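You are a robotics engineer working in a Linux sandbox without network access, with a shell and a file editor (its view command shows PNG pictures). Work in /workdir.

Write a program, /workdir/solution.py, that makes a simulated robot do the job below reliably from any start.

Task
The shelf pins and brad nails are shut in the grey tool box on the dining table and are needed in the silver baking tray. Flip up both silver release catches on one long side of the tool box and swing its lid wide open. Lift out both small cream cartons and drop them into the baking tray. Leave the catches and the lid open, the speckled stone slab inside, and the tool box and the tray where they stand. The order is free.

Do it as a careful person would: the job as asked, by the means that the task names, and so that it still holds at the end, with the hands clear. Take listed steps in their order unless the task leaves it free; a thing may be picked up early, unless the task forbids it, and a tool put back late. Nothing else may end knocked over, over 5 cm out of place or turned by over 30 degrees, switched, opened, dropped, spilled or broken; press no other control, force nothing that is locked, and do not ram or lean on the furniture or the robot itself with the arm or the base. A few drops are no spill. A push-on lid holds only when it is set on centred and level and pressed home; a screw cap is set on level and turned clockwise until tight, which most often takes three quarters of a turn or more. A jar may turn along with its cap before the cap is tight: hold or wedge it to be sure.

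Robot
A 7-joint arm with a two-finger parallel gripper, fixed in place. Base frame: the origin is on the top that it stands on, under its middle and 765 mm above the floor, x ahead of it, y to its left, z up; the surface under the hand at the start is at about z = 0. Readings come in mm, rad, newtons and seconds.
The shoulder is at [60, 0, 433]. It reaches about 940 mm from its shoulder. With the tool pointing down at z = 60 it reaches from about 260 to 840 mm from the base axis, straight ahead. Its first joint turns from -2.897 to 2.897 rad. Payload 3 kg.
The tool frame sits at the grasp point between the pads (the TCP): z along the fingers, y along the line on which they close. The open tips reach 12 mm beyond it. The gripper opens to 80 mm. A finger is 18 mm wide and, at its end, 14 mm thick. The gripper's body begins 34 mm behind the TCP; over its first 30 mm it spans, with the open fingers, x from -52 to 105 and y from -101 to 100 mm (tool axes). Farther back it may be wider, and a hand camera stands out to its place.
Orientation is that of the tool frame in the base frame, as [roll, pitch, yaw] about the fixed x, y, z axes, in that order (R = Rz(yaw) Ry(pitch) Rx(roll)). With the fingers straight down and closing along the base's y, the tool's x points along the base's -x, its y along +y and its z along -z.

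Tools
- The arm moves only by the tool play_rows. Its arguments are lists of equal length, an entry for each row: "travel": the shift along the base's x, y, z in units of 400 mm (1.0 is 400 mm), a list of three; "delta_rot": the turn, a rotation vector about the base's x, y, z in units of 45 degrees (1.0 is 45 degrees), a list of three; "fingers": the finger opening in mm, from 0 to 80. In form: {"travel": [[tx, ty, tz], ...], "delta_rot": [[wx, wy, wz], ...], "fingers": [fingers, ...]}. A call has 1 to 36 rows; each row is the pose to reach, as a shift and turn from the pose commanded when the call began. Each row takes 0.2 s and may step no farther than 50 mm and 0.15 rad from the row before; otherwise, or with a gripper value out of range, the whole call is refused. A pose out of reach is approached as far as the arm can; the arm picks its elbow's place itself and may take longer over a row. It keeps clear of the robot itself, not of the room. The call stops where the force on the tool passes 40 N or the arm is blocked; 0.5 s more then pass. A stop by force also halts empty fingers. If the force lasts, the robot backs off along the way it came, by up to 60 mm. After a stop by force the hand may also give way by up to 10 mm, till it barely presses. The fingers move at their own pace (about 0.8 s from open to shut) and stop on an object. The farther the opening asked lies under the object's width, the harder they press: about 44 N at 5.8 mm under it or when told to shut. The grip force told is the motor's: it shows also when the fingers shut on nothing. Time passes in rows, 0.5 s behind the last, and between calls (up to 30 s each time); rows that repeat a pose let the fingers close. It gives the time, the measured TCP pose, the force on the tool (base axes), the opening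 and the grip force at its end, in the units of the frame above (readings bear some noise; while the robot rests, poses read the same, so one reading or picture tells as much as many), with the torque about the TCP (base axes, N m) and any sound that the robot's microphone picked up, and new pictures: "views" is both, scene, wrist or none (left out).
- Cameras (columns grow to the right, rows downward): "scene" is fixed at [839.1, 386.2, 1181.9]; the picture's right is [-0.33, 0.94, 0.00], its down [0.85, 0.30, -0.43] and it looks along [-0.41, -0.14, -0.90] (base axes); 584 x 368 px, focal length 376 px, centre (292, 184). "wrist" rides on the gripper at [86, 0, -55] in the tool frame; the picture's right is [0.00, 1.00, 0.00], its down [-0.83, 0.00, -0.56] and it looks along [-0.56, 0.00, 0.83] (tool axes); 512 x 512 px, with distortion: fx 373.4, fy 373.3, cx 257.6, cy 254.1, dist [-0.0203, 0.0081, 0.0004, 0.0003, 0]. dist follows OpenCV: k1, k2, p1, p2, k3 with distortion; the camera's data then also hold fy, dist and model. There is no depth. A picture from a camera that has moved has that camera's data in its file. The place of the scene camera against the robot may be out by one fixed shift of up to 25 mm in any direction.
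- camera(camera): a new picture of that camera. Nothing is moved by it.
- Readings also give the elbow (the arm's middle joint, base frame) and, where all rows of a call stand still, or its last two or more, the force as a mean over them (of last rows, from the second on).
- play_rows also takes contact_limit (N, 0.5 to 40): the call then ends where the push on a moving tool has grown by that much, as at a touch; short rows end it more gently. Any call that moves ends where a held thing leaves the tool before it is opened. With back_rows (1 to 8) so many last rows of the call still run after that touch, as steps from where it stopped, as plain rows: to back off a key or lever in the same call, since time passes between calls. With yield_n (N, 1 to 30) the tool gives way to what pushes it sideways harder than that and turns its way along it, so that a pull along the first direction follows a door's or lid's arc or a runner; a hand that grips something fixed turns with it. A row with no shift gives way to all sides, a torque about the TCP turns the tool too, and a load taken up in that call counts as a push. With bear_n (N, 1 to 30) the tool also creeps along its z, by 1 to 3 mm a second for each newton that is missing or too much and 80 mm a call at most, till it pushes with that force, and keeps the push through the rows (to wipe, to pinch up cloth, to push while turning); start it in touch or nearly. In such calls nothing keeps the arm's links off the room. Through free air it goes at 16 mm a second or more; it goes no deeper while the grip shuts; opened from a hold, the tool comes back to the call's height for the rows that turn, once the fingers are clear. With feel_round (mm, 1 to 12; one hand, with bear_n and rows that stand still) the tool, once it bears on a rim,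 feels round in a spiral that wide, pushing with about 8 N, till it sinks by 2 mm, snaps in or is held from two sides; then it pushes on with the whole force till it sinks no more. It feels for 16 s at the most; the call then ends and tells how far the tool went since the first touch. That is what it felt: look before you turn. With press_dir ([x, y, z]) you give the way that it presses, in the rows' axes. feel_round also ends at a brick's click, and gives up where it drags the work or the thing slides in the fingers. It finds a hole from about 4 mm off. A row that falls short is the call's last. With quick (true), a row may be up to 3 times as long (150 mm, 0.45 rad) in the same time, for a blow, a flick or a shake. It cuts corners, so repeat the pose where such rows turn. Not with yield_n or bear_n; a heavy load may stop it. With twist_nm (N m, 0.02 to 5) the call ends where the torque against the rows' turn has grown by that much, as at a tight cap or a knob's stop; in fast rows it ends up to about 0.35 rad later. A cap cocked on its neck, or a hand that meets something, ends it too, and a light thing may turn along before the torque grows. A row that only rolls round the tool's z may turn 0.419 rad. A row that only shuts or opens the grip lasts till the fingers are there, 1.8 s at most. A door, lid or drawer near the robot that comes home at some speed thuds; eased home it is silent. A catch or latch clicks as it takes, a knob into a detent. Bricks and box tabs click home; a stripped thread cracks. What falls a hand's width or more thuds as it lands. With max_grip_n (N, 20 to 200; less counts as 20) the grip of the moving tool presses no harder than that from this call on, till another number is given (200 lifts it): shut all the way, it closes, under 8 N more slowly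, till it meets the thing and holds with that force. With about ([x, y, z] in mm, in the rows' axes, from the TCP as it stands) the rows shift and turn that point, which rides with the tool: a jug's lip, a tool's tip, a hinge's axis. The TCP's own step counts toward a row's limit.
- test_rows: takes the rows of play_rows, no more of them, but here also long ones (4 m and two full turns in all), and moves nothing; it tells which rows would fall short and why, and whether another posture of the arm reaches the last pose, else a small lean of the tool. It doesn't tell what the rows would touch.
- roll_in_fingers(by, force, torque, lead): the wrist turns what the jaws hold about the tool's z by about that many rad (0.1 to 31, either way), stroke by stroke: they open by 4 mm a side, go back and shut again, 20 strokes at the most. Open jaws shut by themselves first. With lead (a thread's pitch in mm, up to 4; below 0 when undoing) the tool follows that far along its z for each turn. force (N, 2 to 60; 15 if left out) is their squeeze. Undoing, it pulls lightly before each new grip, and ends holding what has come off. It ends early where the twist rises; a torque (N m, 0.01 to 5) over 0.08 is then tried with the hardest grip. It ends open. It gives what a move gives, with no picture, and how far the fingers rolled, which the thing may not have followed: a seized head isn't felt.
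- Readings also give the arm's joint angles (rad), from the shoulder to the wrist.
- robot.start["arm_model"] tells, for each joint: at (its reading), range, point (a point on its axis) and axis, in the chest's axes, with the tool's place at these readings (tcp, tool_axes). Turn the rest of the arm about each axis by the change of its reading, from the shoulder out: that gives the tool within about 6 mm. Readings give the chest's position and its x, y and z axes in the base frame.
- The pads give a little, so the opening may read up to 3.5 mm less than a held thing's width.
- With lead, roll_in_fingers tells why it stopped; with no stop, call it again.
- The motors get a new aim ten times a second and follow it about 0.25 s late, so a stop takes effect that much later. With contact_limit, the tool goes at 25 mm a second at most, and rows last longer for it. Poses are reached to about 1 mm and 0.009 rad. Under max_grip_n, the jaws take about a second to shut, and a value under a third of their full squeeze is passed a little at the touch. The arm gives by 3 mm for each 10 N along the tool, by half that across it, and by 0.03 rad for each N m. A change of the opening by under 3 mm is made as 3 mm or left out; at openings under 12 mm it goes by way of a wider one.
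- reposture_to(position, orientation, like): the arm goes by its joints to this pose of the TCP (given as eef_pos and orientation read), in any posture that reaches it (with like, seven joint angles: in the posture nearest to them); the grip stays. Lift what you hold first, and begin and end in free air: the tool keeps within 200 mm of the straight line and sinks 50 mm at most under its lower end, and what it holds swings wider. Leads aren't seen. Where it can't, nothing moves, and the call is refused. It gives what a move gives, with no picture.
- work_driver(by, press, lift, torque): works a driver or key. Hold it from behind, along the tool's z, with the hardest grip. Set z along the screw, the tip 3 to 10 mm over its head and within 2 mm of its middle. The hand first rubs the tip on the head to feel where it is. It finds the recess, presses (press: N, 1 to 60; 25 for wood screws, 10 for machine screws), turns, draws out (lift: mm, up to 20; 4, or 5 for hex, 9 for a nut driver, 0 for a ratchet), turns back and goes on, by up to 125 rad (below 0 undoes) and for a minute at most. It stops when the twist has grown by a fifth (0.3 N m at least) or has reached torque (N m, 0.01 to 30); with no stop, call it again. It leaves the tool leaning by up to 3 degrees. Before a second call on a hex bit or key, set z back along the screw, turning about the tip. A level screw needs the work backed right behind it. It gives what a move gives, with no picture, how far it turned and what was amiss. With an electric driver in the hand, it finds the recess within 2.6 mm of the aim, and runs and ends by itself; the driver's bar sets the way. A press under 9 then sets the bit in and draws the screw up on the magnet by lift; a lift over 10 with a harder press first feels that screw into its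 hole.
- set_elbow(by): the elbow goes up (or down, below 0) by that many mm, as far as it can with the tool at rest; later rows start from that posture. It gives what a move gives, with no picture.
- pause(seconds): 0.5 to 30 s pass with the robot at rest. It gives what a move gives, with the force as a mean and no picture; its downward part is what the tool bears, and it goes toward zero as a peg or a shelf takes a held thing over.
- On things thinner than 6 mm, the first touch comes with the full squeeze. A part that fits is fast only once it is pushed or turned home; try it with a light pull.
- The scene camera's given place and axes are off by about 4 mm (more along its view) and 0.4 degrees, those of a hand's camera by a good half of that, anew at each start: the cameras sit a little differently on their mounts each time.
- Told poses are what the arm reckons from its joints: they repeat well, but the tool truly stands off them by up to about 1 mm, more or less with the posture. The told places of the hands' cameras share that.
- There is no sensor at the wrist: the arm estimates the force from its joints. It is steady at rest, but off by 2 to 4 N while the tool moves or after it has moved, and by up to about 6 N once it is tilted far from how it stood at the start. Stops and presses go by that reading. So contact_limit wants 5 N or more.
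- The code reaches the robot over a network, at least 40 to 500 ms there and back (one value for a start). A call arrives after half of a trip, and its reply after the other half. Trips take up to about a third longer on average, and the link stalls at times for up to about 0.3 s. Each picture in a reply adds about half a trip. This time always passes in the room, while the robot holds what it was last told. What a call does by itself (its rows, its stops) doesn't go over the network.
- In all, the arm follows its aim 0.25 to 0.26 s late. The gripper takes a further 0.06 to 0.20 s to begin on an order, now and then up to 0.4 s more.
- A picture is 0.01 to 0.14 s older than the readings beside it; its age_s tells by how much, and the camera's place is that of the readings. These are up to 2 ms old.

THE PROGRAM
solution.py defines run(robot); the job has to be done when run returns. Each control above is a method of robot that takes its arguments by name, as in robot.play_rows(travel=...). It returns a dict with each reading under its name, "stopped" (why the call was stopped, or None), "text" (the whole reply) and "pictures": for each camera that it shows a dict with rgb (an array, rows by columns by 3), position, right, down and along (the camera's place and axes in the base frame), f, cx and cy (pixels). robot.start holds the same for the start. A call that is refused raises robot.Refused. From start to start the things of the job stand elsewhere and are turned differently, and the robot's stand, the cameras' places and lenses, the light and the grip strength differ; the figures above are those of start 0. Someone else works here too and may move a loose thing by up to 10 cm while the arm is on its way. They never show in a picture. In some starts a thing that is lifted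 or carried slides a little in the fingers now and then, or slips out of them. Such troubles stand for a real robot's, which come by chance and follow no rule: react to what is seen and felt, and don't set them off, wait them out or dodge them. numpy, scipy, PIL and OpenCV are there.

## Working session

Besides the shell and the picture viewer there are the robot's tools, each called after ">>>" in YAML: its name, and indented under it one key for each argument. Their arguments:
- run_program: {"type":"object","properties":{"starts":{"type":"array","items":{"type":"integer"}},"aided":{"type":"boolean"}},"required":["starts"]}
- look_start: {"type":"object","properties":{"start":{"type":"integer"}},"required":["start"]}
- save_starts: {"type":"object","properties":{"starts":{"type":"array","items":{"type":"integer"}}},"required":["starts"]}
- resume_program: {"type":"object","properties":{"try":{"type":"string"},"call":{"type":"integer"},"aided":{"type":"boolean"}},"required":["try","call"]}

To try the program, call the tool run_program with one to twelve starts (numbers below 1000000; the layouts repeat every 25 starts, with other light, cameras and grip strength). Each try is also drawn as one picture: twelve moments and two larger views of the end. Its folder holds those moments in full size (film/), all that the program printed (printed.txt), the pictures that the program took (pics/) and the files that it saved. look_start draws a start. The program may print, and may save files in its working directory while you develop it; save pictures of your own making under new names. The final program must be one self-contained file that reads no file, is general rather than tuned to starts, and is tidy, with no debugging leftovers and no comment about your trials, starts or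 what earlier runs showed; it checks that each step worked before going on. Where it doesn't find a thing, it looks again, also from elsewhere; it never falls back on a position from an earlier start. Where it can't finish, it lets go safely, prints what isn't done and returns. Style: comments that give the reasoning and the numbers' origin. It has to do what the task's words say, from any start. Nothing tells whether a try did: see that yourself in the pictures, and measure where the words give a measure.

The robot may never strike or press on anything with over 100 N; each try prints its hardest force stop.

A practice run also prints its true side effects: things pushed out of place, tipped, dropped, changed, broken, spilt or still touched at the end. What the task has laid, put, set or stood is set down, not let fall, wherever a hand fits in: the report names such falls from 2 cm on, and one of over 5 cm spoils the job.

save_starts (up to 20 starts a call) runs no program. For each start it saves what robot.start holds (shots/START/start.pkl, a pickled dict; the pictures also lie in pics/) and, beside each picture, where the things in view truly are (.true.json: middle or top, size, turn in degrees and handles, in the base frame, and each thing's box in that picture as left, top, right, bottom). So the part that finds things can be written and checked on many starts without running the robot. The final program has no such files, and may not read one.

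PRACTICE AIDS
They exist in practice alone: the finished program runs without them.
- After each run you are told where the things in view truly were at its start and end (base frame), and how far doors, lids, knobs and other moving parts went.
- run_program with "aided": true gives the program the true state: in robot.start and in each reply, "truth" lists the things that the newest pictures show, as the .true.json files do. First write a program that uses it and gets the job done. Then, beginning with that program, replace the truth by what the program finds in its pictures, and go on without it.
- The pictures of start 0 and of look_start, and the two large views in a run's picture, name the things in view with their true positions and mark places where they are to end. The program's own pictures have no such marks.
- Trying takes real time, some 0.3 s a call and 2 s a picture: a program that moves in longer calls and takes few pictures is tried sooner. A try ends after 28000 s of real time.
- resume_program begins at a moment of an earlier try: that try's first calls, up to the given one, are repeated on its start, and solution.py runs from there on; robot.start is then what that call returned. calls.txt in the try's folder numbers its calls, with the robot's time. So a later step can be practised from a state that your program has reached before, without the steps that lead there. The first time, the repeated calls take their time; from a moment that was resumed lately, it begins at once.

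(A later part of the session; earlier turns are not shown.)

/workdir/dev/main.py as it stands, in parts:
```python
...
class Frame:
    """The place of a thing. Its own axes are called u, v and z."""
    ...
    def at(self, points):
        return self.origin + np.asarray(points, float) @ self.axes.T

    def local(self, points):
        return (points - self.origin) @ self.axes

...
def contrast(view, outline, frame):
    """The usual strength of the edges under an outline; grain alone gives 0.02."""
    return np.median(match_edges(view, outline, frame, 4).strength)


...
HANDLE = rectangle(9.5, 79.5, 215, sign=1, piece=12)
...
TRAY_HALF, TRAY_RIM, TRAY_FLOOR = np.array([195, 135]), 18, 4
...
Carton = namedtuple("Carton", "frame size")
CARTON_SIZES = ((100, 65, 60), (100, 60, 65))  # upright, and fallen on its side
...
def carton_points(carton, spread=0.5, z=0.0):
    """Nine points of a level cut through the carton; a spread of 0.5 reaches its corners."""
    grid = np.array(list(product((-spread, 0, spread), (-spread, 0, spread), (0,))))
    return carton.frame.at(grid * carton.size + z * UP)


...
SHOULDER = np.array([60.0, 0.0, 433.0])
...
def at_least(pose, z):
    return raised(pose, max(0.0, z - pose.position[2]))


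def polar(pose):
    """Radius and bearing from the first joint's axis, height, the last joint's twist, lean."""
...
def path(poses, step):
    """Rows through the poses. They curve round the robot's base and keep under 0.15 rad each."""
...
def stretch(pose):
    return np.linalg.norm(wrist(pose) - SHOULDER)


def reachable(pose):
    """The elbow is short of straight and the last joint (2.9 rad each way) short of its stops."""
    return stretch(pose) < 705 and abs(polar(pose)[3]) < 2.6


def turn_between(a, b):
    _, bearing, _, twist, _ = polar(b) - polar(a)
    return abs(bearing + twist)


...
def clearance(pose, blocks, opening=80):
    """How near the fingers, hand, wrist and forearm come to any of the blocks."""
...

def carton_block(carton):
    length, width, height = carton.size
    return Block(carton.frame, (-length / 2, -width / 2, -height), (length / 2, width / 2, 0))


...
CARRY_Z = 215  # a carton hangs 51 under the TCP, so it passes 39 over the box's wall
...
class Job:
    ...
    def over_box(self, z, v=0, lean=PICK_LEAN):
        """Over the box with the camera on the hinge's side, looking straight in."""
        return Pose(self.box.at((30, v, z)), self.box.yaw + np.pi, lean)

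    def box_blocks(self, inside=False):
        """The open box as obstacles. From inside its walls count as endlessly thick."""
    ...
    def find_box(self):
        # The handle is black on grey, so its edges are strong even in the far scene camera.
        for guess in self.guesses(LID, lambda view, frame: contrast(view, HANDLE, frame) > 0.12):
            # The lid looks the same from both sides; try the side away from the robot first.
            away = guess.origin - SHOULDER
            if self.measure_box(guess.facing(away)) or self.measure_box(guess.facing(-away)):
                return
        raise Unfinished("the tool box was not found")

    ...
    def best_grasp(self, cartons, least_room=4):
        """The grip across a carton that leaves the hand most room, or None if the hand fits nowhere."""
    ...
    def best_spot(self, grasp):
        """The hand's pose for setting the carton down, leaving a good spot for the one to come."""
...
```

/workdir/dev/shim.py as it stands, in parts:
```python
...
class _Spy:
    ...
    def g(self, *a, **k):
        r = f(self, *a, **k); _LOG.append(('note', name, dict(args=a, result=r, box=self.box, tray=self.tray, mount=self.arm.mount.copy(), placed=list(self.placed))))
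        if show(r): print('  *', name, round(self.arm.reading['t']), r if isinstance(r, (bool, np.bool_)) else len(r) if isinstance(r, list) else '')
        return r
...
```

```bash
cd /workdir && sed -n 640,940p dev/main.py; cat dev/shim.py
```

```text
        """A picture of the shut box's front, by which its place is brought up to date."""
        view = self.look_at_front()
        self.box = fit([(view, LID_FROM_FRONT)], self.box, (12, 6, 3))
        if not self.front_fits(view):
            self.start_views = []  # the box may have been moved since
            self.find_box()
            view = self.arm.look()
        return view

    def find_tray(self):
        def plausible(view, frame):
            floor = view.patch(frame, 160, 100, TRAY_FLOOR)
            return (not self.in_box(frame.origin) and np.isfinite(floor).mean() > 0.5
                    and np.nanmedian(floor) > view.white - 0.7)

        for guess in self.guesses(TRAY, plausible):
            if self.measure_tray(guess):
                return
        raise Unfinished("the baking tray was not found")

    def measure_tray(self, guess):
        """Look at the tray from above; note where it is and which cartons are still in it."""
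        view = self.look_down_at(guess.origin, 420)
        score, tray = search(view, TRAY, guess.origin, 150, 5, count=1)[0]
        if score < 0.55:
            return False
        self.tray = fit([(view, TRAY)], tray, (5, 3))
        for carton in list(self.placed):
            # Against the bright tray a carton's edges fade, but its print does not.
            seen = print_share(view, carton) > 0.04 or rate_carton(view, refit_carton(view, carton, (5, 3))) > 1.7
            if not (seen and self.in_tray(carton)):
                self.placed = [other for other in self.placed if other is not carton]
                self.lost = carton.frame.origin
        return True

    # ------------------------------------------------------ catches and lid

    def swing_open(self, part, v):
        """Pinch a catch or the lid's lip from both sides and lead it round its hinge."""
        arm = self.arm
        pivot, grip, tcp = (complex(*point) for point in (part.pivot, part.grip, part.tcp))
        # The hand keeps its orientation: the part turns between the pads.
        angles = np.radians(np.linspace(0, part.angle, 25))
        arc = [self.outward(p.real, v, p.imag, part.lean)
               for p in pivot + (grip - pivot) * np.exp(1j * angles) + tcp - grip]

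        # Come down from 65 higher, where the fingers are over the lid's top, and a little outside it.
        arm.move(self.outward(tcp.real + 7, v, tcp.imag + 65, part.lean), opening=part.opening)
        opened = False
        if arm.feel(arc[0]) and arm.grip(part.force, part.width):
            # The first step is felt, so that nothing is forced that is still locked.
            opened = arm.feel(arc[1], limit=15) and arm.move(*arc[2:], rest=1) and arm.holds(part.width)
            if not opened and arm.holds(part.width):
                reached = np.argmin([np.linalg.norm(pose.position - arm.pose.position) for pose in arc])
                arm.move(*arc[reached::-1])  # ease it shut again
        arm.release(part.opening)
        u, _, z = self.box.local(arm.pose.position)
        arm.move(self.outward(u + 8, v, max(z + 60, 205), part.lean))
        return opened

    def open_catches(self):
        for v in CATCH_V:
            for _ in range(TRIES):
                swung = self.swing_open(CATCH_SWING, v)
                view = self.follow_box()
                # An open catch stands out from the black body with a contrast of 0.2 or more.
                standing_out = contrast(view, OPEN_CATCH, Frame(*self.box.at((0, v, 0)), self.box.yaw))
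                if standing_out > (0.05 if swung else 0.12):
                    self.shut_catches.remove(v)
                    break
            else:
                raise Unfinished("a catch would not open")

    def open_lid(self):
        for _ in range(TRIES):
            self.swing_open(LID_SWING, 0)
            self.arm.move(self.outward(30, 0, 440, 10))  # away from the lid before the hand turns round
            self.check_lid()
            if self.lid_open:
                return
            self.follow_box()  # a lid let go of early falls either wide open or shut
        raise Unfinished("the lid would not open")

    def check_lid(self):
        """From above, the open box is black: some 1.8 under white in shade, the grey lid 0.7."""
        self.travel(self.over_box(480, lean=np.radians(28)), rest=1)
        view = self.arm.look()
        self.lid_open = np.nanmedian(view.patch(self.box, 90, 190, WALL_TOP)) < view.white - 1.3

    # -------------------------------------------------------------- cartons

    def move_cartons(self):
        # Each shifted or slipped carton costs a round or two.
        for _ in range(8 * CARTON_COUNT):
            self.work_on_a_carton()
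            if len(self.placed) >= CARTON_COUNT:
                return
        raise Unfinished("the cartons could not be held")

    def work_on_a_carton(self):
        for cartons in self.carton_sightings():
            if len(self.placed) >= CARTON_COUNT:
                return
            grasp = self.best_grasp(cartons)
            if grasp:
                return self.carry(grasp, cartons)
            drag = self.best_drag(cartons)
            if drag:
                return self.drag(*drag)
        raise Unfinished("no further carton was found where the hand can take it")

    def carton_sightings(self):
        """Lists of cartons outside the tray: where one went astray, in the box, then all about."""
        if self.lost is not None and not self.in_box(self.lost):
            yield self.cartons_on_table(self.lost)
        for v, z in ((0, 280), (-80, 320), (80, 320)):
            self.travel(self.over_box(z, v), [], rest=1, opening=80)
            cartons = find_cartons(self.arm.look(), self.box.origin, 170, (SLAB_TOP, BOX_FLOOR))
            yield [c for c in cartons if all(self.in_box(point) for point in carton_points(c))]
        side = np.sign(self.box.local(self.tray.origin)[1])
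        for point in (self.box.at((0, side * 290, 0)), self.tray.at((-110, 0, 0)), self.tray.at((110, 0, 0))):
            yield self.cartons_on_table(point)

    def cartons_on_table(self, point):
        """The cartons that lie about near the point. One that fell into the tray may stay there."""
        loose = []
        for carton in find_cartons(self.look_down_at(point, 330), point, 170, (TRAY_FLOOR,)):
            if self.in_box(carton.frame.origin) or any(overlap(carton, other) for other in self.placed):
                continue
            (self.placed if self.in_tray(carton) else loose).append(carton)
        return loose

    def blocks_round(self, carton, cartons):
        others = [carton_block(other) for other in cartons + self.placed if other is not carton]
        return self.box_blocks(self.in_box(carton.frame.origin)) + others

    def best_grasp(self, cartons, least_room=4):
        """The grip across a carton that leaves the hand most room, or None if the hand fits nowhere."""
        grasps = []
        for carton in cartons:
            blocks = self.blocks_round(carton, cartons)
            way = np.linalg.norm(carton.frame.origin - self.tray.origin)
            for shift, turn, lean in product(range(-30, 31, 10), (0, np.pi), (PICK_LEAN, 0.0)):
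                pose = Pose(carton.frame.at((shift, 0, -GRIP_DEPTH)), carton.frame.yaw + turn, lean)
                room = clearance(pose, blocks) if reachable(pose) else 0
                if room >= least_room:
                    # More than 12 mm of room gains nothing. Rather grip the middle, leaning, with
                    # little turn, and the carton nearer the tray, so that none is carried over the other.
                    worth = (min(room, 12) - 0.2 * abs(shift) + 10 * lean
                             - 2 * turn_between(self.arm.pose, pose) - 0.01 * way)
                    grasps.append(Grasp(worth, room, pose, carton))
        return max(grasps, key=lambda grasp: grasp.worth, default=None)

    def best_drag(self, cartons):
        """The shortest slide of a carton that makes room for the hand: fingertip poses, or None."""
        for length, carton in product(range(15, 121, 15), cartons):
            for angle in carton.frame.yaw + np.radians([90, 270, 0, 180, 45, 135, 225, 315]):
                way = np.array([np.cos(angle), np.sin(angle), 0.0])
                moved = carton._replace(frame=Frame(*carton.frame.values + np.r_[length * way, 0, 0, 0]))
                after = [moved if other is carton else other for other in cartons]
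                if not (self.can_slide(carton, moved, cartons) and self.best_grasp(after, least_room=9)):
                    continue
                blocks = self.blocks_round(carton, cartons)
                for lean, turn in product((PICK_LEAN, 0.0, -PICK_LEAN), np.arange(4) * np.pi / 2):
                    # Pressing behind the middle keeps the carton from tipping. The tips'
                    # lowest edge is 12 under the TCP when upright and 14.5 when leaning.
                    touch = Pose(carton.frame.origin - 12 * way + 14 * UP, carton.frame.yaw + turn, lean)
                    ends = touch, touch._replace(position=touch.position + length * way)
                    if all(reachable(pose) and clearance(pose, blocks, opening=0) > 5 for pose in ends):
                        return touch, length * way
        return None

    def can_slide(self, carton, moved, cartons):
        """Nothing is in the way, and the carton will not go over an edge."""
        blocks = self.blocks_round(carton, cartons)
        (u0, v0, _), (u1, v1, _) = (self.box.local(c.frame.origin) for c in (carton, moved))
        if self.in_box(carton.frame.origin):
            # The slab is 160 x 200; the carton's middle stays 25 inside its edges.
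            supported = abs(u1) < 55 and abs(v1) < 75 and abs(v0) < 100
        else:
            supported = u1 < u0 + 10  # the table may end right at the box's front
            blocks.append(Block(self.tray, np.r_[-TRAY_HALF, 0], np.r_[TRAY_HALF, TRAY_RIM]))
        sweep = np.linspace(*(carton_points(c, z=10 - c.size[2]) for c in (carton, moved)), 5)[1:]
        return supported and all(distance(sweep.reshape(-1, 3), block).min() > 2 for block in blocks)

    def drag(self, touch, shift):
        """Press the shut fingertips on a carton and slide it; the pads hold better than its floor."""
        arm = self.arm
        self.travel(at_least(touch, CARRY_Z), [], opening=0)
        if arm.move(raised(touch, 15), step=25, rest=1) and not arm.feel(raised(touch, -10), limit=5):
            pressed = raised(arm.pose, -2.5)  # the arm gives 3 mm for 10 N, so this presses with about 8 N
            arm.move(pressed, rest=2)
            arm.move(pressed._replace(position=pressed.position + shift), step=4, rest=1)
        arm.move(at_least(arm.pose, CARRY_Z))

    def best_spot(self, grasp):
        """The hand's pose for setting the carton down, leaving a good spot for the one to come."""
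        carton, hand = grasp.carton, grasp.pose
        blocks = self.box_blocks()
        taken = [other.frame.origin for other in self.placed]
        # From the TCP to the carton's middle, along the heading.
        ahead = (carton.frame.origin - hand.position) @ [np.cos(hand.heading), np.sin(hand.heading), 0]
        z = TRAY_FLOOR + carton.size[2] - GRIP_DEPTH
        # Hand and wrist up to a bottle's height should stay over the tray: tall things may stand beside it.
        bulk = np.vstack([HAND, list(product((-55, 55), (-55, 55), (-240,)))])
        spots = []
        for turn in np.radians(np.arange(0, 360, 15)):
            along = np.array([np.cos(turn), np.sin(turn)])
            footprint = np.maximum(50 * np.abs(along) + 33 * np.abs(along[::-1]), 55 * np.abs(along[::-1]))
            outline = (bulk @ tool_axes(Pose(None, turn, hand.lean)).T)[:, :2]
            for middle in product(range(-120, 121, 20), range(-60, 61, 15)):
                tcp = middle - ahead * along
                pose = Pose(self.tray.at((*tcp, z)), self.tray.yaw + turn, hand.lean)
                rim = (TRAY_HALF - np.abs(middle) - footprint).min()
                centre = self.tray.at((*middle, z + GRIP_DEPTH))
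                # A carton's corners are 60 from its middle, so two of them need 120.
                apart = min((np.linalg.norm((centre - other)[:2]) for other in taken), default=np.inf)
                if rim < 22 or apart < 122 or not reachable(pose):
                    continue
                room = clearance(pose, blocks)
                if room > 15:
                    overhang = (np.abs(tcp + outline) - TRAY_HALF).max()
                    cost = (shortfall(rim, 55) + shortfall(apart, 145) + shortfall(room, 60)
                            + shortfall(-overhang, 0) + shortfall(-stretch(pose), -670)
                            + 100 * turn_between(hand, pose))
                    spots.append((cost, room, pose, Carton(Frame(*centre, pose.heading), carton.size)))
        if not spots:
            raise Unfinished("the hand cannot reach a free place in the tray")
        spots.sort(key=lambda spot: spot[0])
        choice = spots[0]
        if len(self.placed) + 1 < CARTON_COUNT:
            costs = np.array([spot[0] for spot in spots])
            centres = np.array([spot[3].frame.origin for spot in spots])
            apart = np.linalg.norm(centres[:, None] - centres, axis=2)
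            pair = np.unravel_index(np.argmin(costs[:, None] + costs + 10 * shortfall(apart, 145)), apart.shape)
            choice = max((spots[index] for index in pair), key=lambda spot: spot[1])  # the one farther from the box
        return choice[2:]

    def pick_up(self, grasp, cartons):
        """False if the carton is no longer where it was seen, or does not come along."""
        arm, carton = self.arm, grasp.carton
        self.travel(at_least(grasp.pose, CARRY_Z), [], opening=80)
        # A last look with the fingertips 13 over its top: someone may have moved it meanwhile.
        held = arm.move(raised(grasp.pose, GRIP_DEPTH + 28), step=25, rest=1)
        if held:
            view = arm.look()
            now = refit_carton(view, carton, (24, 12, 6, 3))
            shift = (now.frame.origin - carton.frame.origin) * (1, 1, 0)
            pose = grasp.pose._replace(position=grasp.pose.position + shift,
                                       heading=grasp.pose.heading + now.frame.yaw - carton.frame.yaw)
            held = (np.linalg.norm(shift) < 8 and support(view, rectangle(50, carton.size[1] / 2, 0), now.frame) > 0.6
                    and clearance(pose, self.blocks_round(carton, cartons)) > 2
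                    and arm.move(raised(pose, GRIP_DEPTH + 28)) and arm.feel(pose)
                    and arm.grip(35, carton.size[1]) and arm.move(at_least(pose, CARRY_Z), step=20, rest=2)
                    and arm.holds(carton.size[1]))
        return held

    def carry(self, grasp, cartons):
        """Take a carton to the tray and set it down; if it is lost on the way, note where."""
        arm, width = self.arm, grasp.carton.size[1]
        spot, landed = self.best_spot(grasp)
        arrived = False
        if self.pick_up(grasp, cartons):
            # Stay low: straight there, or first out past the box's end, clear of the lid.
            side = np.sign(self.box.local(spot.position)[1])
            past_end = arm.pose._replace(position=self.box.at((0, side * 290, CARRY_Z)))
            self.travel(at_least(spot, CARRY_Z), [], [past_end], step=25)
            if arm.holds(width):
                if np.linalg.norm((arm.pose.position - spot.position)[:2]) > 20:
                    raise Unfinished("the way to the tray is blocked")
                # The last 40 mm are felt, as the carton may have slid down in the fingers.
                if arm.move(raised(spot, 40), step=25):
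                    arm.feel(raised(spot, -8), limit=5)
                arrived = arm.holds(width)
        self.lost = None if arrived else arm.pose.position
        arm.release()
        arm.move(at_least(arm.pose, CARRY_Z))
        if arrived:
            self.placed.append(landed)
            if not self.measure_tray(self.tray):
                self.find_tray()


def run(robot):
    job = Job(robot)
    try:
        job.do()
    except (Unfinished, robot.Refused) as reason:
        print(f"Stopped: {reason}. Still to do: {', '.join(job.left_undone())}.")
        job.let_go()
    else:
        print("Done: the catches and the lid are open, and both cartons are in the tray.")


# ---- practice-only logging
import pickle as _pickle, sys as _sys, time as _time
_run = run
_LOG, _NOTES = [], []
FAULT = None
class _Spy:
    def __init__(s, robot): s._r = robot; s.start = robot.start; s.Refused = robot.Refused; _LOG.append(('start', 'start', robot.start))
    def _where(s):
        f = _sys._getframe(2); names = []
        while f:
            if isinstance(f.f_locals.get('self'), Job): names.append(f.f_code.co_name)
            f = f.f_back
        return '<'.join(names[:3])
    def play_rows(s, **k):
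        w = s._where()
        if FAULT: k = FAULT(s, w, k) or k
        r = s._r.play_rows(**k); _LOG.append(('rows', w, r))
        short = 'out of reach' in r['text']
        if short or (r['stopped'] and k.get('contact_limit') != 5): print('  !', w, round(r['t']), r['eef_pos'], 'short' if short else r['stopped'][:50])
        return r
    def camera(s, **k):
        r = s._r.camera(**k); _LOG.append(('camera', s._where(), r)); return r
def _trace(name, show):
    f = getattr(Job, name)
    def g(self, *a, **k):
        r = f(self, *a, **k); _LOG.append(('note', name, dict(args=a, result=r, box=self.box, tray=self.tray, mount=self.arm.mount.copy(), placed=list(self.placed))))
        if show(r): print('  *', name, round(self.arm.reading['t']), r if isinstance(r, (bool, np.bool_)) else len(r) if isinstance(r, list) else '')
        return r
    setattr(Job, name, g)
for _n in ('measure_box', 'measure_tray', 'swing_open', 'pick_up'): _trace(_n, lambda r: not r)
for _n in ('drag', 'cartons_on_table'): _trace(_n, lambda r: True)
for _n in ('best_spot', 'follow_box'): _trace(_n, lambda r: False)
def _plain(x):
    if isinstance(x, Frame): return ('Frame', x.values)
    if isinstance(x, View): return None
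    if isinstance(x, dict): return {k: _plain(v) for k, v in x.items()}
    if isinstance(x, (list, tuple)): return [_plain(v) for v in x]
    return x
def run(robot):
    try: _run(_Spy(robot))
    finally: _pickle.dump([(a, b, _plain(c) if a == 'note' else c) for a, b, c in _LOG], open('log2.pkl', 'wb'))
```

```bash
cd /workdir && python3 - <<'E'
p='dev/main.py'; s=open(p).read()
s=s.replace("contrast(view, HANDLE, frame) > 0.12):","contrast(view, HANDLE, frame) > 0.25):")
s=s.replace("np.nanmedian(floor) > view.white - 0.7)","np.nanmedian(floor) > view.white - 0.3)")
open(p,'w').write(s)
E
cat dev/main.py dev/shim.py > solution.py; ls runs
```

```text
003_start13
004_start13
005_start13
006_start0
006_start11
007_start13
008_start0
008_start6
009_start1
009_start2
009_start3
009_start6
010_start10
010_start11
010_start12
010_start4
010_start5
010_start7
010_start8
010_start9
011_start13
011_start16
011_start20
011_start23
```

>>> run_program:
  starts: [14,15]
  aided: true

```text
start 14: the program ran to its end; ended at 184 s after 86 calls; force stops 0; side effects: none; picture: runs/012_start14/film.png
truly, at the start (base frame, mm): tool box left catch middle [603.0, 173.0, 115.0], turned to 0.0 degrees (shut 0.0, open 100.0); tool box right catch middle [603.0, 397.0, 115.0], turned to 0.0 degrees (shut 0.0, open 100.0); tool box lid middle [492.0, 285.0, 170.0], turned to -0.0 degrees (shut 0.0, open 105.0); baking tray middle [341.0, 634.0, 9.0], turned 180.0 degrees
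truly, at the end (base frame, mm): tool box left catch middle [616.0, 172.0, 78.0], turned to 100.0 degrees (shut 0.0, open 100.0); tool box right catch middle [616.0, 396.0, 78.0], turned to 100.0 degrees (shut 0.0, open 100.0); tool box lid middle [317.0, 284.0, 213.0], turned to 105.0 degrees (shut 0.0, open 105.0); shelf pin box middle [239.0, 571.0, 34.0], turned 89.0 degrees; baking tray middle [341.0, 634.0, 9.0], turned 180.0 degrees; brad nail box middle [322.0, 674.0, 34.0], turned 179.0 degrees; tool box middle [490.0, 284.0, 62.0], turned 90.0 degrees
truly, parts that move: tool box left catch turns from 0 (shut) to 100 (open) degrees: 0 at the start, 0 to 100 on the way, 100 at the end; tool box right catch turns from 0 (shut) to 100 (open) degrees: 0 at the start, 0 to 100 on the way, 100 at the end; tool box lid turns from 0 (shut) to 105 (open) degrees: -0 at the start, -0 to 105 on the way, 105 at the end
  ! pick_up<g<carry 139 [489.6, 211.5, 174.0] stopped in row 5: the held thing left the tool; th
  * pick_up 139 False
Done: the catches and the lid are open, and both cartons are in the tray.

start 15: the program ran to its end; ended at 149 s after 72 calls; force stops 0; side effects: none; picture: runs/012_start15/film.png
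truly, at the start (base frame, mm): tool box left catch middle [528.0, 38.0, 115.0], turned to 0.0 degrees (shut 0.0, open 100.0); tool box right catch middle [528.0, 262.0, 115.0], turned to 0.0 degrees (shut 0.0, open 100.0); tool box lid middle [417.0, 150.0, 170.0], turned to -0.0 degrees (shut 0.0, open 105.0); baking tray middle [294.0, 569.0, 9.0], turned 179.0 degrees
truly, at the end (base frame, mm): tool box left catch middle [540.0, 36.0, 78.0], turned to 100.0 degrees (shut 0.0, open 100.0); tool box right catch middle [541.0, 260.0, 78.0], turned to 100.0 degrees (shut 0.0, open 100.0); tool box lid middle [242.0, 149.0, 213.0], turned to 105.0 degrees (shut 0.0, open 105.0); shelf pin box middle [216.0, 581.0, 34.0], turned 28.0 degrees; baking tray middle [294.0, 569.0, 9.0], turned 179.0 degrees; brad nail box middle [357.0, 549.0, 34.0], turned 104.0 degrees; tool box middle [415.0, 148.0, 62.0], turned 90.0 degrees
truly, parts that move: tool box left catch turns from 0 (shut) to 100 (open) degrees: 0 at the start, 0 to 100 on the way, 100 at the end; tool box right catch turns from 0 (shut) to 100 (open) degrees: 0 at the start, 0 to 100 on the way, 100 at the end; tool box lid turns from 0 (shut) to 105 (open) degrees: -0 at the start, -0 to 105 on the way, 105 at the end
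Done: the catches and the lid are open, and both cartons are in the tray.
```

View /workdir/runs/012_start14/film.png

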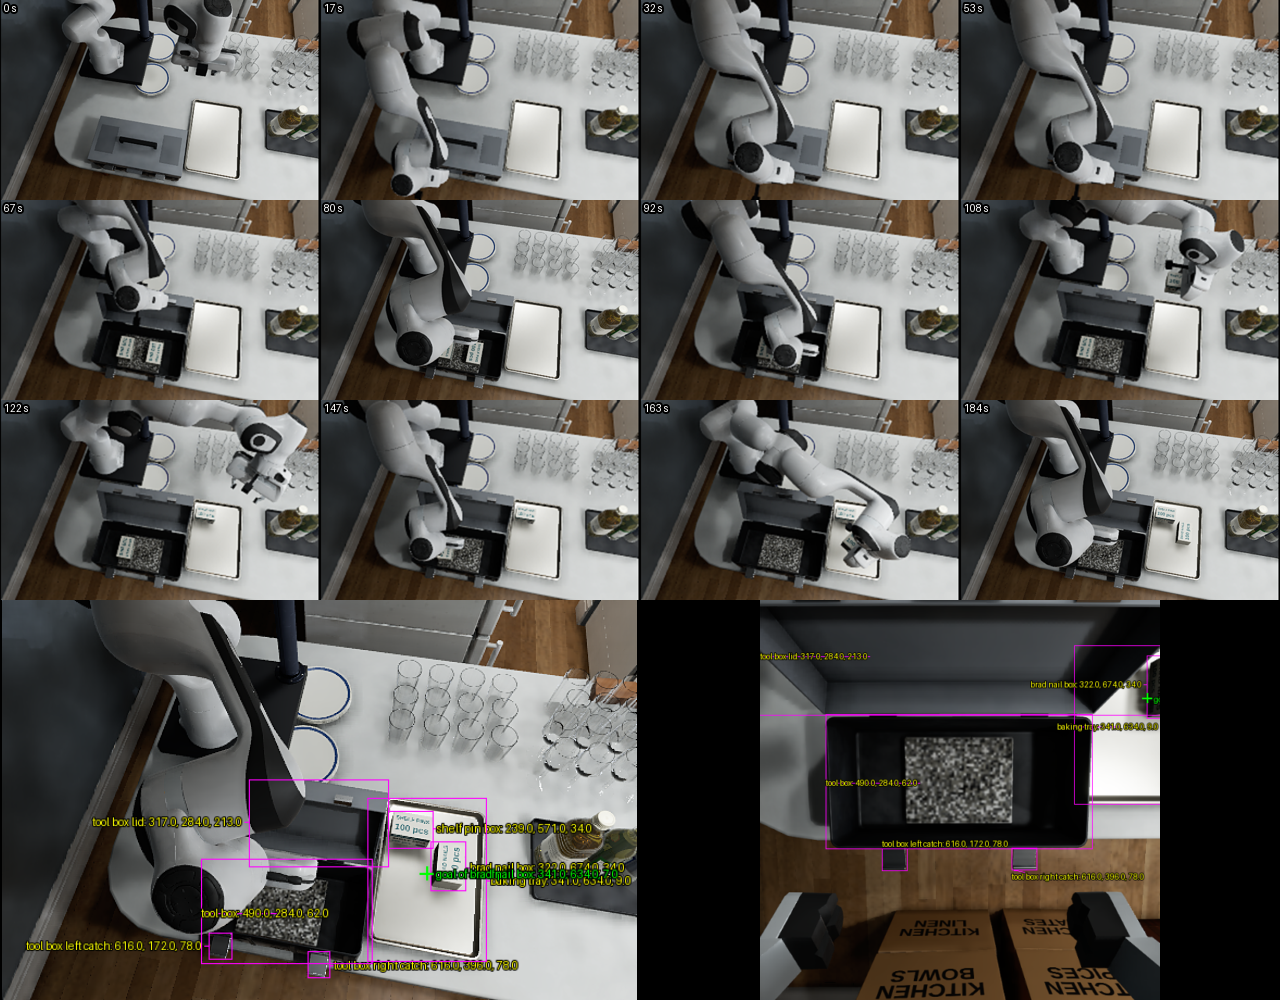

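```bash
cd /workdir; ls runs/012_start14 runs/012_start14/pics; cat runs/012_start14/calls.txt | cut -c1-150
```

```text
runs/012_start14:
calls.txt
film
film.png
log2.pkl
pics
printed.txt
solution.py

runs/012_start14/pics:
000_scene.json
000_scene.png
000_wrist.json
000_wrist.png
001_scene.json
001_scene.png
003_wrist.json
003_wrist.png
007_wrist.json
007_wrist.png
019_wrist.json
019_wrist.png
031_wrist.json
031_wrist.png
046_wrist.json
046_wrist.png
047_scene.json
047_scene.png
050_wrist.json
050_wrist.png
052_wrist.json
052_wrist.png
056_wrist.json
056_wrist.png
073_wrist.json
073_wrist.png
075_wrist.json
075_wrist.png
079_wrist.json
079_wrist.png
088_wrist.json
088_wrist.png
092_wrist.json
092_wrist.png
107_wrist.json
107_wrist.png
111_wrist.json
111_wrist.png
1 0.1 s camera
2 4.9 s play_rows
3 5.0 s camera
4 10.7 s play_rows
5 11.8 s play_rows
6 12.0 s camera
7 13.9 s play_rows
8 17.1 s play_rows
9 20.4 s play_rows
10 21.3 s play_rows
11 26.8 s play_rows
12 28.9 s play_rows
13 30.4 s play_rows
14 32.3 s play_rows
15 32.4 s camera
16 34.8 s play_rows
17 38.1 s play_rows
18 41.1 s play_rows
19 42.0 s play_rows
20 47.5 s play_rows
21 49.6 s play_rows
22 51.1 s play_rows
23 53.0 s play_rows
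24 53.1 s camera
25 54.8 s play_rows
26 58.0 s play_rows
27 60.5 s play_rows
28 61.9 s play_rows
29 67.3 s play_rows
30 69.6 s play_rows
31 70.7 s play_rows
32 72.5 s play_rows
33 78.0 s play_rows
34 79.5 s play_rows
35 79.6 s camera
36 79.9 s camera
37 85.0 s play_rows
38 85.2 s camera
39 88.7 s play_rows
40 88.9 s camera
41 91.8 s play_rows
42 93.7 s play_rows
43 93.9 s camera
44 94.9 s play_rows
45 97.0 s play_rows
46 99.7 s play_rows
47 102.4 s play_rows
48 107.9 s play_rows
49 110.0 s play_rows
50 111.7 s play_rows
51 114.3 s play_rows
52 116.0 s play_rows
53 117.7 s play_rows
54 121.6 s play_rows
55 121.8 s camera
56 127.0 s play_rows
57 127.2 s camera
58 129.7 s play_rows
59 131.6 s play_rows
60 131.8 s camera
61 132.8 s play_rows
62 134.9 s play_rows
63 137.4 s play_rows
64 139.2 s play_rows
65 141.3 s play_rows
66 142.4 s play_rows
67 143.9 s play_rows
68 144.1 s camera
69 146.6 s play_rows
70 148.4 s play_rows
71 148.6 s camera
72 149.7 s play_rows
73 151.9 s play_rows
74 154.6 s play_rows
75 157.2 s play_rows
76 162.8 s play_rows
77 166.8 s play_rows
78 168.5 s play_rows
79 171.1 s play_rows
80 172.6 s play_rows
81 174.3 s play_rows
82 176.8 s play_rows
83 176.9 s camera
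84 182.6 s play_rows
85 184.1 s play_rows
86 184.3 s camera
```

```bash
cd /workdir && cat > dev/lg.py <<'E'
import pickle, sys, glob, numpy as np
sys.path.insert(0,'/workdir/dev')
def load(d): return pickle.load(open(d+'/log2.pkl','rb'))
def show(d, lo=0, hi=1e9):
    for k,w,r in load(d):
        if k=='rows' and lo<=r['t']<=hi:
            print(f"{r['t']:6.1f} {w[:34]:34s}", np.round(r['eef_pos']).astype(int), np.round(np.degrees(r['orientation'])).astype(int), 'gap',r['finger_gap'], 'F',np.round(r['force']).astype(int), (r['stopped'] or '')[:40])
if __name__=='__main__':
    show(sys.argv[1], *map(float,sys.argv[2:]))
E
python3 dev/lg.py runs/012_start14 84 184; python3 - <<'E'
import sys; sys.path.insert(0,'/workdir/dev')
from lg import *
for k,w,r in load('/workdir/runs/012_start14'):
    if k=='note': print(w, np.round(r['box'][1],3), None if r['tray'] is None else np.round(r['tray'][1],2), np.round(r['mount'],4))
E
```

```text
  85.0 travel<look_down_at<measure_tray   [397 632 420] [-180  -28  165] gap 80.0 F [ 2  2 -1] 
  88.7 travel<carton_sightings<work_on_a_ [520 283 280] [180 -22 180] gap 80.0 F [1 0 0] 
  91.8 travel<pick_up<g                   [489 352 214] [-180  -22  180] gap 80.0 F [ 1  0 -3] 
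  93.7 pick_up<g<carry                    [490 352 112] [-180  -22  180] gap 80.0 F [ 1 -1 -2] 
  94.9 pick_up<g<carry                    [490 352 112] [-180  -22  180] gap 80.0 F [ 1  0 -2] 
  97.0 pick_up<g<carry                    [491 352  74] [-180  -22  180] gap 80.0 F [ 2 -1  0] 
  99.7 pick_up<g<carry                    [490 352  75] [-180  -22  180] gap 63.6 F [ 0 -1 -1] 
 102.4 pick_up<g<carry                    [490 352 215] [-180  -22  180] gap 63.6 F [ 2  0 -3] 
 107.9 travel<carry<work_on_a_carton      [239 571 377] [-180  -22  -91] gap 63.6 F [ 2  0 -4] 
 110.0 travel<carry<work_on_a_carton      [240 572 215] [-180  -22  -91] gap 63.6 F [ 1 -1 -4] 
 111.7 carry<work_on_a_carton<move_carton [240 571  95] [-180  -22  -91] gap 63.6 F [ 0  0 -5] 
 114.3 carry<work_on_a_carton<move_carton [240 571  55] [180 -22 -91] gap 63.6 F [ 1  0 -3] stopped in row 5: the force on the tool 
 116.0 carry<work_on_a_carton<move_carton [240 571  55] [180 -22 -91] gap 79.6 F [ 2  0 -4] 
 117.7 carry<work_on_a_carton<move_carton [240 571 216] [180 -22 -91] gap 79.6 F [ 1  0 -2] 
 121.6 travel<look_down_at<measure_tray   [298 655 420] [-180  -28  -30] gap 79.6 F [ 1 -2 -3] 
 127.0 travel<carton_sightings<work_on_a_ [520 283 280] [-180  -22  179] gap 79.6 F [ 2  0 -1] 
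 129.7 travel<pick_up<g                   [490 213 216] [180 -22 179] gap 79.6 F [ 2 -1  0] 
 131.6 pick_up<g<carry                    [490 213 114] [180 -22 179] gap 79.6 F [2 1 0] 
 132.8 pick_up<g<carry                    [490 211 113] [180 -22 180] gap 79.6 F [ 1  2 -1] 
 134.9 pick_up<g<carry                    [489 212  77] [180 -22 180] gap 79.6 F [ 2  0 -1] 
 137.4 pick_up<g<carry                    [490 211  77] [180 -22 180] gap 63.6 F [-1 -1  3] 
 139.2 pick_up<g<carry                    [490 212 174] [180 -22 180] gap 41.9 F [ 0 -1 -2] stopped in row 5: the held thing left th
 141.3 carry<work_on_a_carton<move_carton [490 211 174] [180 -22 180] gap 79.6 F [ 0 -1 -2] 
 142.4 carry<work_on_a_carton<move_carton [490 211 215] [180 -22 180] gap 79.6 F [ 1  0 -1] 
 143.9 travel<carton_sightings<work_on_a_ [520 283 280] [-180  -22  180] gap 79.6 F [ 0  0 -1] 
 146.6 travel<pick_up<g                   [493 214 215] [ 180  -22 -176] gap 79.6 F [1 2 0] 
 148.4 pick_up<g<carry                    [494 214 112] [ 180  -22 -176] gap 79.6 F [ 1  0 -2] 
 149.7 pick_up<g<carry                    [495 214 112] [ 180  -22 -176] gap 79.6 F [ 0 -1 -1] 
 151.9 pick_up<g<carry                    [495 214  75] [ 180  -22 -176] gap 79.6 F [ 2  0 -1] 
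 154.6 pick_up<g<carry                    [494 213  75] [ 180  -22 -176] gap 63.6 F [ 1 -1 -1] 
 157.2 pick_up<g<carry                    [494 213 215] [ 180  -22 -176] gap 63.6 F [ 2  1 -3] 
 162.8 travel<carry<work_on_a_carton      [445 607 216] [ 180  -22 -125] gap 63.6 F [ 1  0 -2] 
 166.8 travel<carry<work_on_a_carton      [321 674 215] [180 -22  -1] gap 63.6 F [ 1  0 -4] 
 168.5 carry<work_on_a_carton<move_carton [322 674  95] [180 -22  -1] gap 63.6 F [ 2  0 -2] 
 171.1 carry<work_on_a_carton<move_carton [322 674  55] [180 -22  -1] gap 63.6 F [-1  0  0] stopped in row 5: the force on the tool 
 172.6 carry<work_on_a_carton<move_carton [322 674  55] [180 -22  -1] gap 79.6 F [ 0 -1  0] 
 174.3 carry<work_on_a_carton<move_carton [322 673 214] [180 -22  -1] gap 79.6 F [ 1 -1 -2] 
 176.8 travel<look_down_at<measure_tray   [292 628 420] [-180  -28    0] gap 79.6 F [-1 -1 -2] 
 182.6 travel<check_lid<do                [513 313 475] [-180  -28 -166] gap 79.6 F [ 2  1 -3] 
measure_box [4.89384e+02 2.83722e+02 0.00000e+00 2.00000e-03 0.00000e+00 0.00000e+00] None [ 2.2720e-01 -1.9730e+00  2.2839e+00  5.3000e-03  9.9000e-03 -2.2000e-03]
swing_open [4.89384e+02 2.83722e+02 0.00000e+00 2.00000e-03 0.00000e+00 0.00000e+00] None [ 2.2720e-01 -1.9730e+00  2.2839e+00  5.3000e-03  9.9000e-03 -2.2000e-03]
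follow_box [489.775 283.645   0.     -0.      0.      0.   ] None [ 2.2720e-01 -1.9730e+00  2.2839e+00  5.3000e-03  9.9000e-03 -2.2000e-03]
swing_open [489.775 283.645   0.     -0.      0.      0.   ] None [ 2.2720e-01 -1.9730e+00  2.2839e+00  5.3000e-03  9.9000e-03 -2.2000e-03]
follow_box [ 4.89991e+02  2.83181e+02  0.00000e+00 -4.00000e-03  0.00000e+00
  0.00000e+00] None [ 2.2720e-01 -1.9730e+00  2.2839e+00  5.3000e-03  9.9000e-03 -2.2000e-03]
swing_open [ 4.89991e+02  2.83181e+02  0.00000e+00 -4.00000e-03  0.00000e+00
  0.00000e+00] None [ 2.2720e-01 -1.9730e+00  2.2839e+00  5.3000e-03  9.9000e-03 -2.2000e-03]
measure_tray [ 4.89991e+02  2.83181e+02  0.00000e+00 -4.00000e-03  0.00000e+00
  0.00000e+00] [ 3.4080e+02  6.2941e+02  0.0000e+00 -2.0000e-02  0.0000e+00  0.0000e+00] [ 2.2720e-01 -1.9730e+00  2.2839e+00  5.3000e-03  9.9000e-03 -2.2000e-03]
best_spot [ 4.89991e+02  2.83181e+02  0.00000e+00 -4.00000e-03  0.00000e+00
  0.00000e+00] [ 3.4080e+02  6.2941e+02  0.0000e+00 -2.0000e-02  0.0000e+00  0.0000e+00] [ 2.2720e-01 -1.9730e+00  2.2839e+00  5.3000e-03  9.9000e-03 -2.2000e-03]
pick_up [ 4.89991e+02  2.83181e+02  0.00000e+00 -4.00000e-03  0.00000e+00
  0.00000e+00] [ 3.4080e+02  6.2941e+02  0.0000e+00 -2.0000e-02  0.0000e+00  0.0000e+00] [ 2.2720e-01 -1.9730e+00  2.2839e+00  5.3000e-03  9.9000e-03 -2.2000e-03]
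measure_tray [ 4.89991e+02  2.83181e+02  0.00000e+00 -4.00000e-03  0.00000e+00
  0.00000e+00] [ 3.4121e+02  6.2800e+02  0.0000e+00 -1.0000e-02  0.0000e+00  0.0000e+00] [ 2.2720e-01 -1.9730e+00  2.2839e+00  5.3000e-03  9.9000e-03 -2.2000e-03]
best_spot [ 4.89991e+02  2.83181e+02  0.00000e+00 -4.00000e-03  0.00000e+00
  0.00000e+00] [ 3.4121e+02  6.2800e+02  0.0000e+00 -1.0000e-02  0.0000e+00  0.0000e+00] [ 2.2720e-01 -1.9730e+00  2.2839e+00  5.3000e-03  9.9000e-03 -2.2000e-03]
pick_up [ 4.89991e+02  2.83181e+02  0.00000e+00 -4.00000e-03  0.00000e+00
  0.00000e+00] [ 3.4121e+02  6.2800e+02  0.0000e+00 -1.0000e-02  0.0000e+00  0.0000e+00] [ 2.2720e-01 -1.9730e+00  2.2839e+00  5.3000e-03  9.9000e-03 -2.2000e-03]
best_spot [ 4.89991e+02  2.83181e+02  0.00000e+00 -4.00000e-03  0.00000e+00
  0.00000e+00] [ 3.4121e+02  6.2800e+02  0.0000e+00 -1.0000e-02  0.0000e+00  0.0000e+00] [ 2.2720e-01 -1.9730e+00  2.2839e+00  5.3000e-03  9.9000e-03 -2.2000e-03]
pick_up [ 4.89991e+02  2.83181e+02  0.00000e+00 -4.00000e-03  0.00000e+00
  0.00000e+00] [ 3.4121e+02  6.2800e+02  0.0000e+00 -1.0000e-02  0.0000e+00  0.0000e+00] [ 2.2720e-01 -1.9730e+00  2.2839e+00  5.3000e-03  9.9000e-03 -2.2000e-03]
measure_tray [ 4.89991e+02  2.83181e+02  0.00000e+00 -4.00000e-03  0.00000e+00
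  0.00000e+00] [ 3.4074e+02  6.2440e+02  0.0000e+00 -4.0000e-02  0.0000e+00  0.0000e+00] [ 2.2720e-01 -1.9730e+00  2.2839e+00  5.3000e-03  9.9000e-03 -2.2000e-03]
```

```bash
cd /workdir && sed -n 1,60p dev/t1.py; cat shots/0/pics/000_scene.true.json | head -c 1500; ls shots/0 shots/0/pics
```

```text
from see import *; from logs import *; from mont import mont
import glob
def box_of(T):
    lid=T['tool box lid']; v=-np.array(lid['axis']); yaw=np.arctan2(v[1],v[0])-np.pi/2
    return Frame(lid['pivot'][0]+102*np.cos(yaw), lid['pivot'][1]+102*np.sin(yaw), yaw)
RUNS=sorted(d[:-8] for d in glob.glob('../runs/0*/log.pkl') if int(d.split('/')[2][:3])>=8)
def known(L,upto=None):
    T={}
    for t,r in L:
        T.update(truth(r))
        if r is upto: break
    return T
def draw(view,pic,segs,scale=2,g=0.6):
    im=(255*(pic['rgb']/255.)**g).astype(np.uint8); im=cv2.resize(im,None,fx=scale,fy=scale,interpolation=cv2.INTER_CUBIC)
    for a,b in segs:
        P=view.project(np.linspace(a,b,max(3,int(np.linalg.norm(np.array(a)-b)/6))))
        for p in P: cv2.circle(im,tuple(((p+.5)*scale-.5).round().astype(int).tolist()),1,(255,0,0),-1)
    return im
def rect(hu,hv,z,u=0,v=0):
    c=[(u+hu,v+hv,z),(u-hu,v+hv,z),(u-hu,v-hv,z),(u+hu,v-hv,z)]; return [(c[i],c[(i+1)%4]) for i in range(4)]
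if __name__=='__main__':
    L=log('../runs/010_start7'); ims=[]
    segs=rect(98.5,198,180)+rect(59,39,183,v=139)+rect(59,39,183,v=-139)+rect(10,79,220)+[((99,-198,125),(99,198,125))]+rect(8.5,35,138,u=107.5)+rect(8.5,20,139,u=112,v=112)+rect(8.5,20,139,u=112,v=-112)
    for tag in ('top','front'):
        r=[r for t,r in L if t==tag and r.get('pictures')][0]; B=box_of(known(L,r)); p=r['pictures']['wrist']
        ims.append(draw(View(p),p,[(B.at(a),B.at(b)) for a,b in segs]))
    mont(ims,'../v/a.png',2,1)
{"time_s": 0.0, "things": [{"name": "tool box left catch", "centre": [703.0, -47.0, 115.0], "handles": [[706.0, -47.0, 131.0]], "moves": "turns", "axis": [0.0, 1.0, 0.0], "pivot": [693.0, -47.0, 91.0], "now": 0.0, "shut_open": [0.0, 100.0], "box": [148, 258, 170, 270]}, {"name": "tool box right catch", "centre": [703.0, 177.0, 115.0], "handles": [[706.0, 177.0, 131.0]], "moves": "turns", "axis": [0.0, 1.0, 0.0], "pivot": [694.0, 177.0, 91.0], "now": 0.0, "shut_open": [0.0, 100.0], "box": [222, 285, 241, 296]}, {"name": "tool box lid", "centre": [592.0, 65.0, 170.0], "handles": [[700.0, 65.0, 133.0]], "moves": "turns", "axis": [0.0, -1.0, 0.0], "pivot": [488.0, 65.0, 125.0], "now": -0.0, "shut_open": [0.0, 105.0], "box": [125, 183, 287, 297]}, {"name": "baking tray", "centre": [526.0, 611.0, 9.0], "size": [390.0, 270.0, 18.0], "yaw": -4.0, "tilt": 0, "foot_top_z": [0.0, 18.0], "box": [329, 218, 449, 368]}]}shots/0:
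pics
start.pkl

shots/0/pics:
000_scene.json
000_scene.png
000_scene.true.json
000_wrist.json
000_wrist.png
000_wrist.true.json
```

```bash
cd /workdir && python3 - <<'E'
p='dev/main.py'; s=open(p).read()
s=s.replace('''def carton_block(carton):''','''def headroom(pose, blocks, opening=80):
    """The least clearance on the way straight up from the pose, to where the hand is over the lid."""
    return min(clearance(at_least(pose, z), blocks, opening) for z in (0, 140, 215, 270))


def carton_block(carton):''')
s=s.replace("room = clearance(pose, blocks) if reachable(pose) else 0","room = headroom(pose, blocks) if reachable(pose) else 0")
s=s.replace("reachable(pose) and clearance(pose, blocks, opening=0) > 5","reachable(pose) and headroom(pose, blocks, opening=0) > 5")
s=s.replace("                room = clearance(pose, blocks)\n","                room = headroom(pose, blocks)\n")
open(p,'w').write(s)
E
cat > dev/p1.py <<'E'
import json, sys, time, numpy as np
import main as M
from main import *
def layout(i):
    T={t['name']:t for t in json.load(open(f'/workdir/shots/{i}/pics/000_scene.true.json'))['things']}
    T.update({t['name']:t for t in json.load(open(f'/workdir/shots/{i}/pics/000_wrist.true.json'))['things']})
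    return T
def box_of(T):
    lid=T['tool box lid']; v=-np.array(lid['axis']); yaw=np.arctan2(v[1],v[0])-np.pi/2
    return Frame(lid['pivot'][0]+102*np.cos(yaw), lid['pivot'][1]+102*np.sin(yaw), 0, yaw)
def tray_of(T):
    t=T['baking tray']; return Frame(*t['centre'][:2],0,np.radians(t['yaw']))
class Fake: 
    start=dict(pictures={},eef_pos=[400,0,400],orientation=[np.pi,0,np.pi])
def job_for(i):
    T=layout(i); j=Job(Fake()); j.box=box_of(T); j.tray=tray_of(T); return j
if __name__=='__main__':
  for i in range(25):
    j=job_for(i); cs=[Carton(Frame(*j.box.at((0,v,84)),j.box.yaw),CARTON_SIZES[0]) for v in (-70,70)]
    out=f'{i:2d} tray uv {np.round(j.box.local(j.tray.origin)[:2])}'
    for n in range(2):
        t=time.process_time()
        j.arm.pose=j.over_box(280); g=j.best_grasp(cs); spot,landed=j.best_spot(g)
        start=at_least(g.pose,CARRY_Z); side=np.sign(j.box.local(spot.position)[1])
        pe=start._replace(position=j.box.at((0,side*290,CARRY_Z)))
        cl=[min(clearance(r,j.box_blocks()) for r in path([start,*w,at_least(spot,CARRY_Z)],25)) for w in ([],[pe])]
        n_rows=len(path([start,at_least(spot,CARRY_Z)],25))
        loc=j.tray.local(landed.frame.origin)
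        rim=(TRAY_HALF-np.abs(j.tray.local(carton_points(landed))[:,:2])).min()
        out+=f' | room {g.room:3.0f} rim {rim:3.0f} hr {headroom(spot,j.box_blocks()):3.0f} st {stretch(spot):3.0f} turn {np.degrees(turn_between(g.pose,spot)):3.0f} way {cl[0]:3.0f} {cl[1]:3.0f} {time.process_time()-t:.1f}s'
        j.placed.append(landed); cs=[c for c in cs if c is not g.carton]
    print(out)
E
cd dev && python3 p1.py
```

```text
 0 tray uv [-64. 546.] | room  14 rim  55 hr  74 st 666 turn  34 way  73  76 1.5s | room  19 rim  72 hr  62 st 678 turn 176 way  76  76 0.4s
 1 tray uv [-174.  459.] | room  14 rim  52 hr  52 st 648 turn 134 way  54  76 2.6s | room  19 rim  45 hr  50 st 642 turn  16 way  25  76 0.5s
 2 tray uv [-80. 539.] | room  14 rim  33 hr  42 st 701 turn 253 way  51  76 0.8s | room  19 rim  57 hr  16 st 687 turn 178 way  69  76 0.3s
 3 tray uv [-184.  469.] | room  14 rim  60 hr  76 st 672 turn 156 way  72  76 2.6s | room  19 rim  52 hr  63 st 612 turn   6 way  15  73 1.0s
 4 tray uv [-183.  540.] | room  14 rim  45 hr 124 st 659 turn   3 way  51  76 2.7s | room  19 rim  76 hr  59 st 674 turn  12 way  76  76 1.0s
 5 tray uv [  9. 498.] | room  14 rim  40 hr  61 st 679 turn  87 way  74  76 1.7s | room  19 rim  52 hr  46 st 690 turn  33 way  76  76 0.6s
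 6 tray uv [-78. 360.] | room  14 rim  72 hr  52 st 612 turn   2 way  76  76 3.2s | room  19 rim  82 hr  48 st 561 turn  88 way  26  71 0.9s
 7 tray uv [-17. 444.] | room  14 rim  63 hr  53 st 614 turn  97 way  68  76 2.8s | room  19 rim  60 hr  49 st 671 turn  38 way  76  76 0.7s
 8 tray uv [-194.  451.] | room  14 rim  65 hr  69 st 516 turn   1 way  19  70 3.5s | room  19 rim  85 hr  60 st 607 turn   1 way  76  76 1.1s
 9 tray uv [-227.  485.] | room  14 rim  55 hr  82 st 670 turn   3 way  64  76 3.3s | room  19 rim  60 hr  60 st 576 turn  33 way  31  76 1.2s
10 tray uv [-100.  457.] | room  14 rim  72 hr  57 st 628 turn  97 way  45  76 2.7s | room  19 rim  70 hr  54 st 672 turn 187 way  76  76 0.5s
11 tray uv [-98. 573.] | room  14 rim  65 hr 101 st 672 turn   5 way  76  76 2.5s | room  19 rim  73 hr  78 st 676 turn   5 way  76  76 0.8s
12 tray uv [-106.  487.] | room  14 rim  55 hr  84 st 633 turn   4 way  76  76 3.4s | room  19 rim  62 hr  64 st 620 turn  19 way  76  76 1.2s
13 tray uv [-77. 454.] | room  14 rim  55 hr  60 st 632 turn  49 way  56  76 3.0s | room  19 rim  72 hr  50 st 681 turn  19 way  76  76 0.9s
14 tray uv [-149.  349.] | room  14 rim  40 hr  30 st 628 turn  90 way   0  28 2.5s | room  19 rim  37 hr  15 st 685 turn 150 way   2  55 1.0s
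15 tray uv [-121.  419.] | room  14 rim  55 hr  59 st 599 turn  29 way  37  76 3.5s | room  19 rim  63 hr  48 st 623 turn 104 way  76  76 1.1s
16 tray uv [-276.  528.] | room  14 rim  65 hr 151 st 555 turn   3 way  28  76 3.3s | room  19 rim  85 hr 111 st 641 turn   3 way  76  76 1.1s
17 tray uv [-55. 508.] | room  14 rim  57 hr  41 st 667 turn 126 way  74  76 1.5s | room  19 rim  52 hr  32 st 698 turn 231 way  76  76 0.2s
18 tray uv [-37. 501.] | room  14 rim  60 hr  66 st 672 turn 205 way  76  76 2.2s | room  19 rim  55 hr  57 st 667 turn  55 way  76  76 0.8s
19 tray uv [-167.  560.] | room  14 rim  65 hr  73 st 666 turn   1 way  57  76 1.9s | room  19 rim  61 hr  70 st 669 turn 164 way  76  76 0.6sTraceback (most recent call last):
  File "/workdir/dev/p1.py", line 23, in <module>
    j.arm.pose=j.over_box(280); g=j.best_grasp(cs); spot,landed=j.best_spot(g)
                                                                ~~~~~~~~~~~^^^
  File "/workdir/dev/main.py", line 872, in best_spot
    raise Unfinished("the hand cannot reach a free place in the tray")
main.Unfinished: the hand cannot reach a free place in the tray
```

```bash
cd /workdir/dev && cat > p2.py <<'E'
from p1 import *
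for i in (20,2,17,14):
    j=job_for(i); print(i, j.box.values[:4], j.tray.values[:4], np.hypot(*(j.tray.origin-SHOULDER)[:2]))
    cs=[Carton(Frame(*j.box.at((0,v,84)),j.box.yaw),CARTON_SIZES[0]) for v in (-70,70)]
    try:
      for n in range(2):
        j.arm.pose=j.over_box(280); g=j.best_grasp(cs); spot,landed=j.best_spot(g)
        print('  ',np.round(j.tray.local(landed.frame.origin)), np.degrees(spot.heading), stretch(spot), headroom(spot,j.box_blocks()), np.degrees(polar(spot)[3]))
        j.placed.append(landed); cs=[c for c in cs if c is not g.carton]
    except Unfinished as e: print(e)
E
python3 p2.py
```

```text
20 [540. 199.   0.   0.] [ 5.16000000e+02  6.49000000e+02  0.00000000e+00 -1.74532925e-02] 793.1815681166577
   [-80.  45.  64.] -1.0 699.3586326844362 30.257031849589353 72.45110221957928
the hand cannot reach a free place in the tray
2 [490. 198.   0.   0.] [ 4.1000000e+02  7.3700000e+02  0.0000000e+00 -3.4906585e-02] 815.8854086205979
   [-100.   45.   64.] 73.0 700.7656730897639 42.03752454702439 135.7634209663346
   [ -0. -45.  64.] -2.0 686.6201924391888 16.161761376326623 69.72483988380888
17 [525. 150.   0.   0.] [470.         658.           0.          -1.72787596] 775.283174072545
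   [80. -0. 64.] -54.0 667.428145688606 41.029563075021784 25.470411336281945
   [-60. -30.  64.] 51.00000000000001 697.5046824160717 32.26852846439273 124.36290620013031
14 [490. 285.   0.   0.] [341.         634.           0.           3.14159265] 693.4817950025797
   [100.  45.  64.] 270.0 627.8926049429361 30.466511919906743 -27.917780198254373
   [  0. -45.  64.] 330.00000000000006 684.6853601705076 15.232198897829804 37.48191871308444
```

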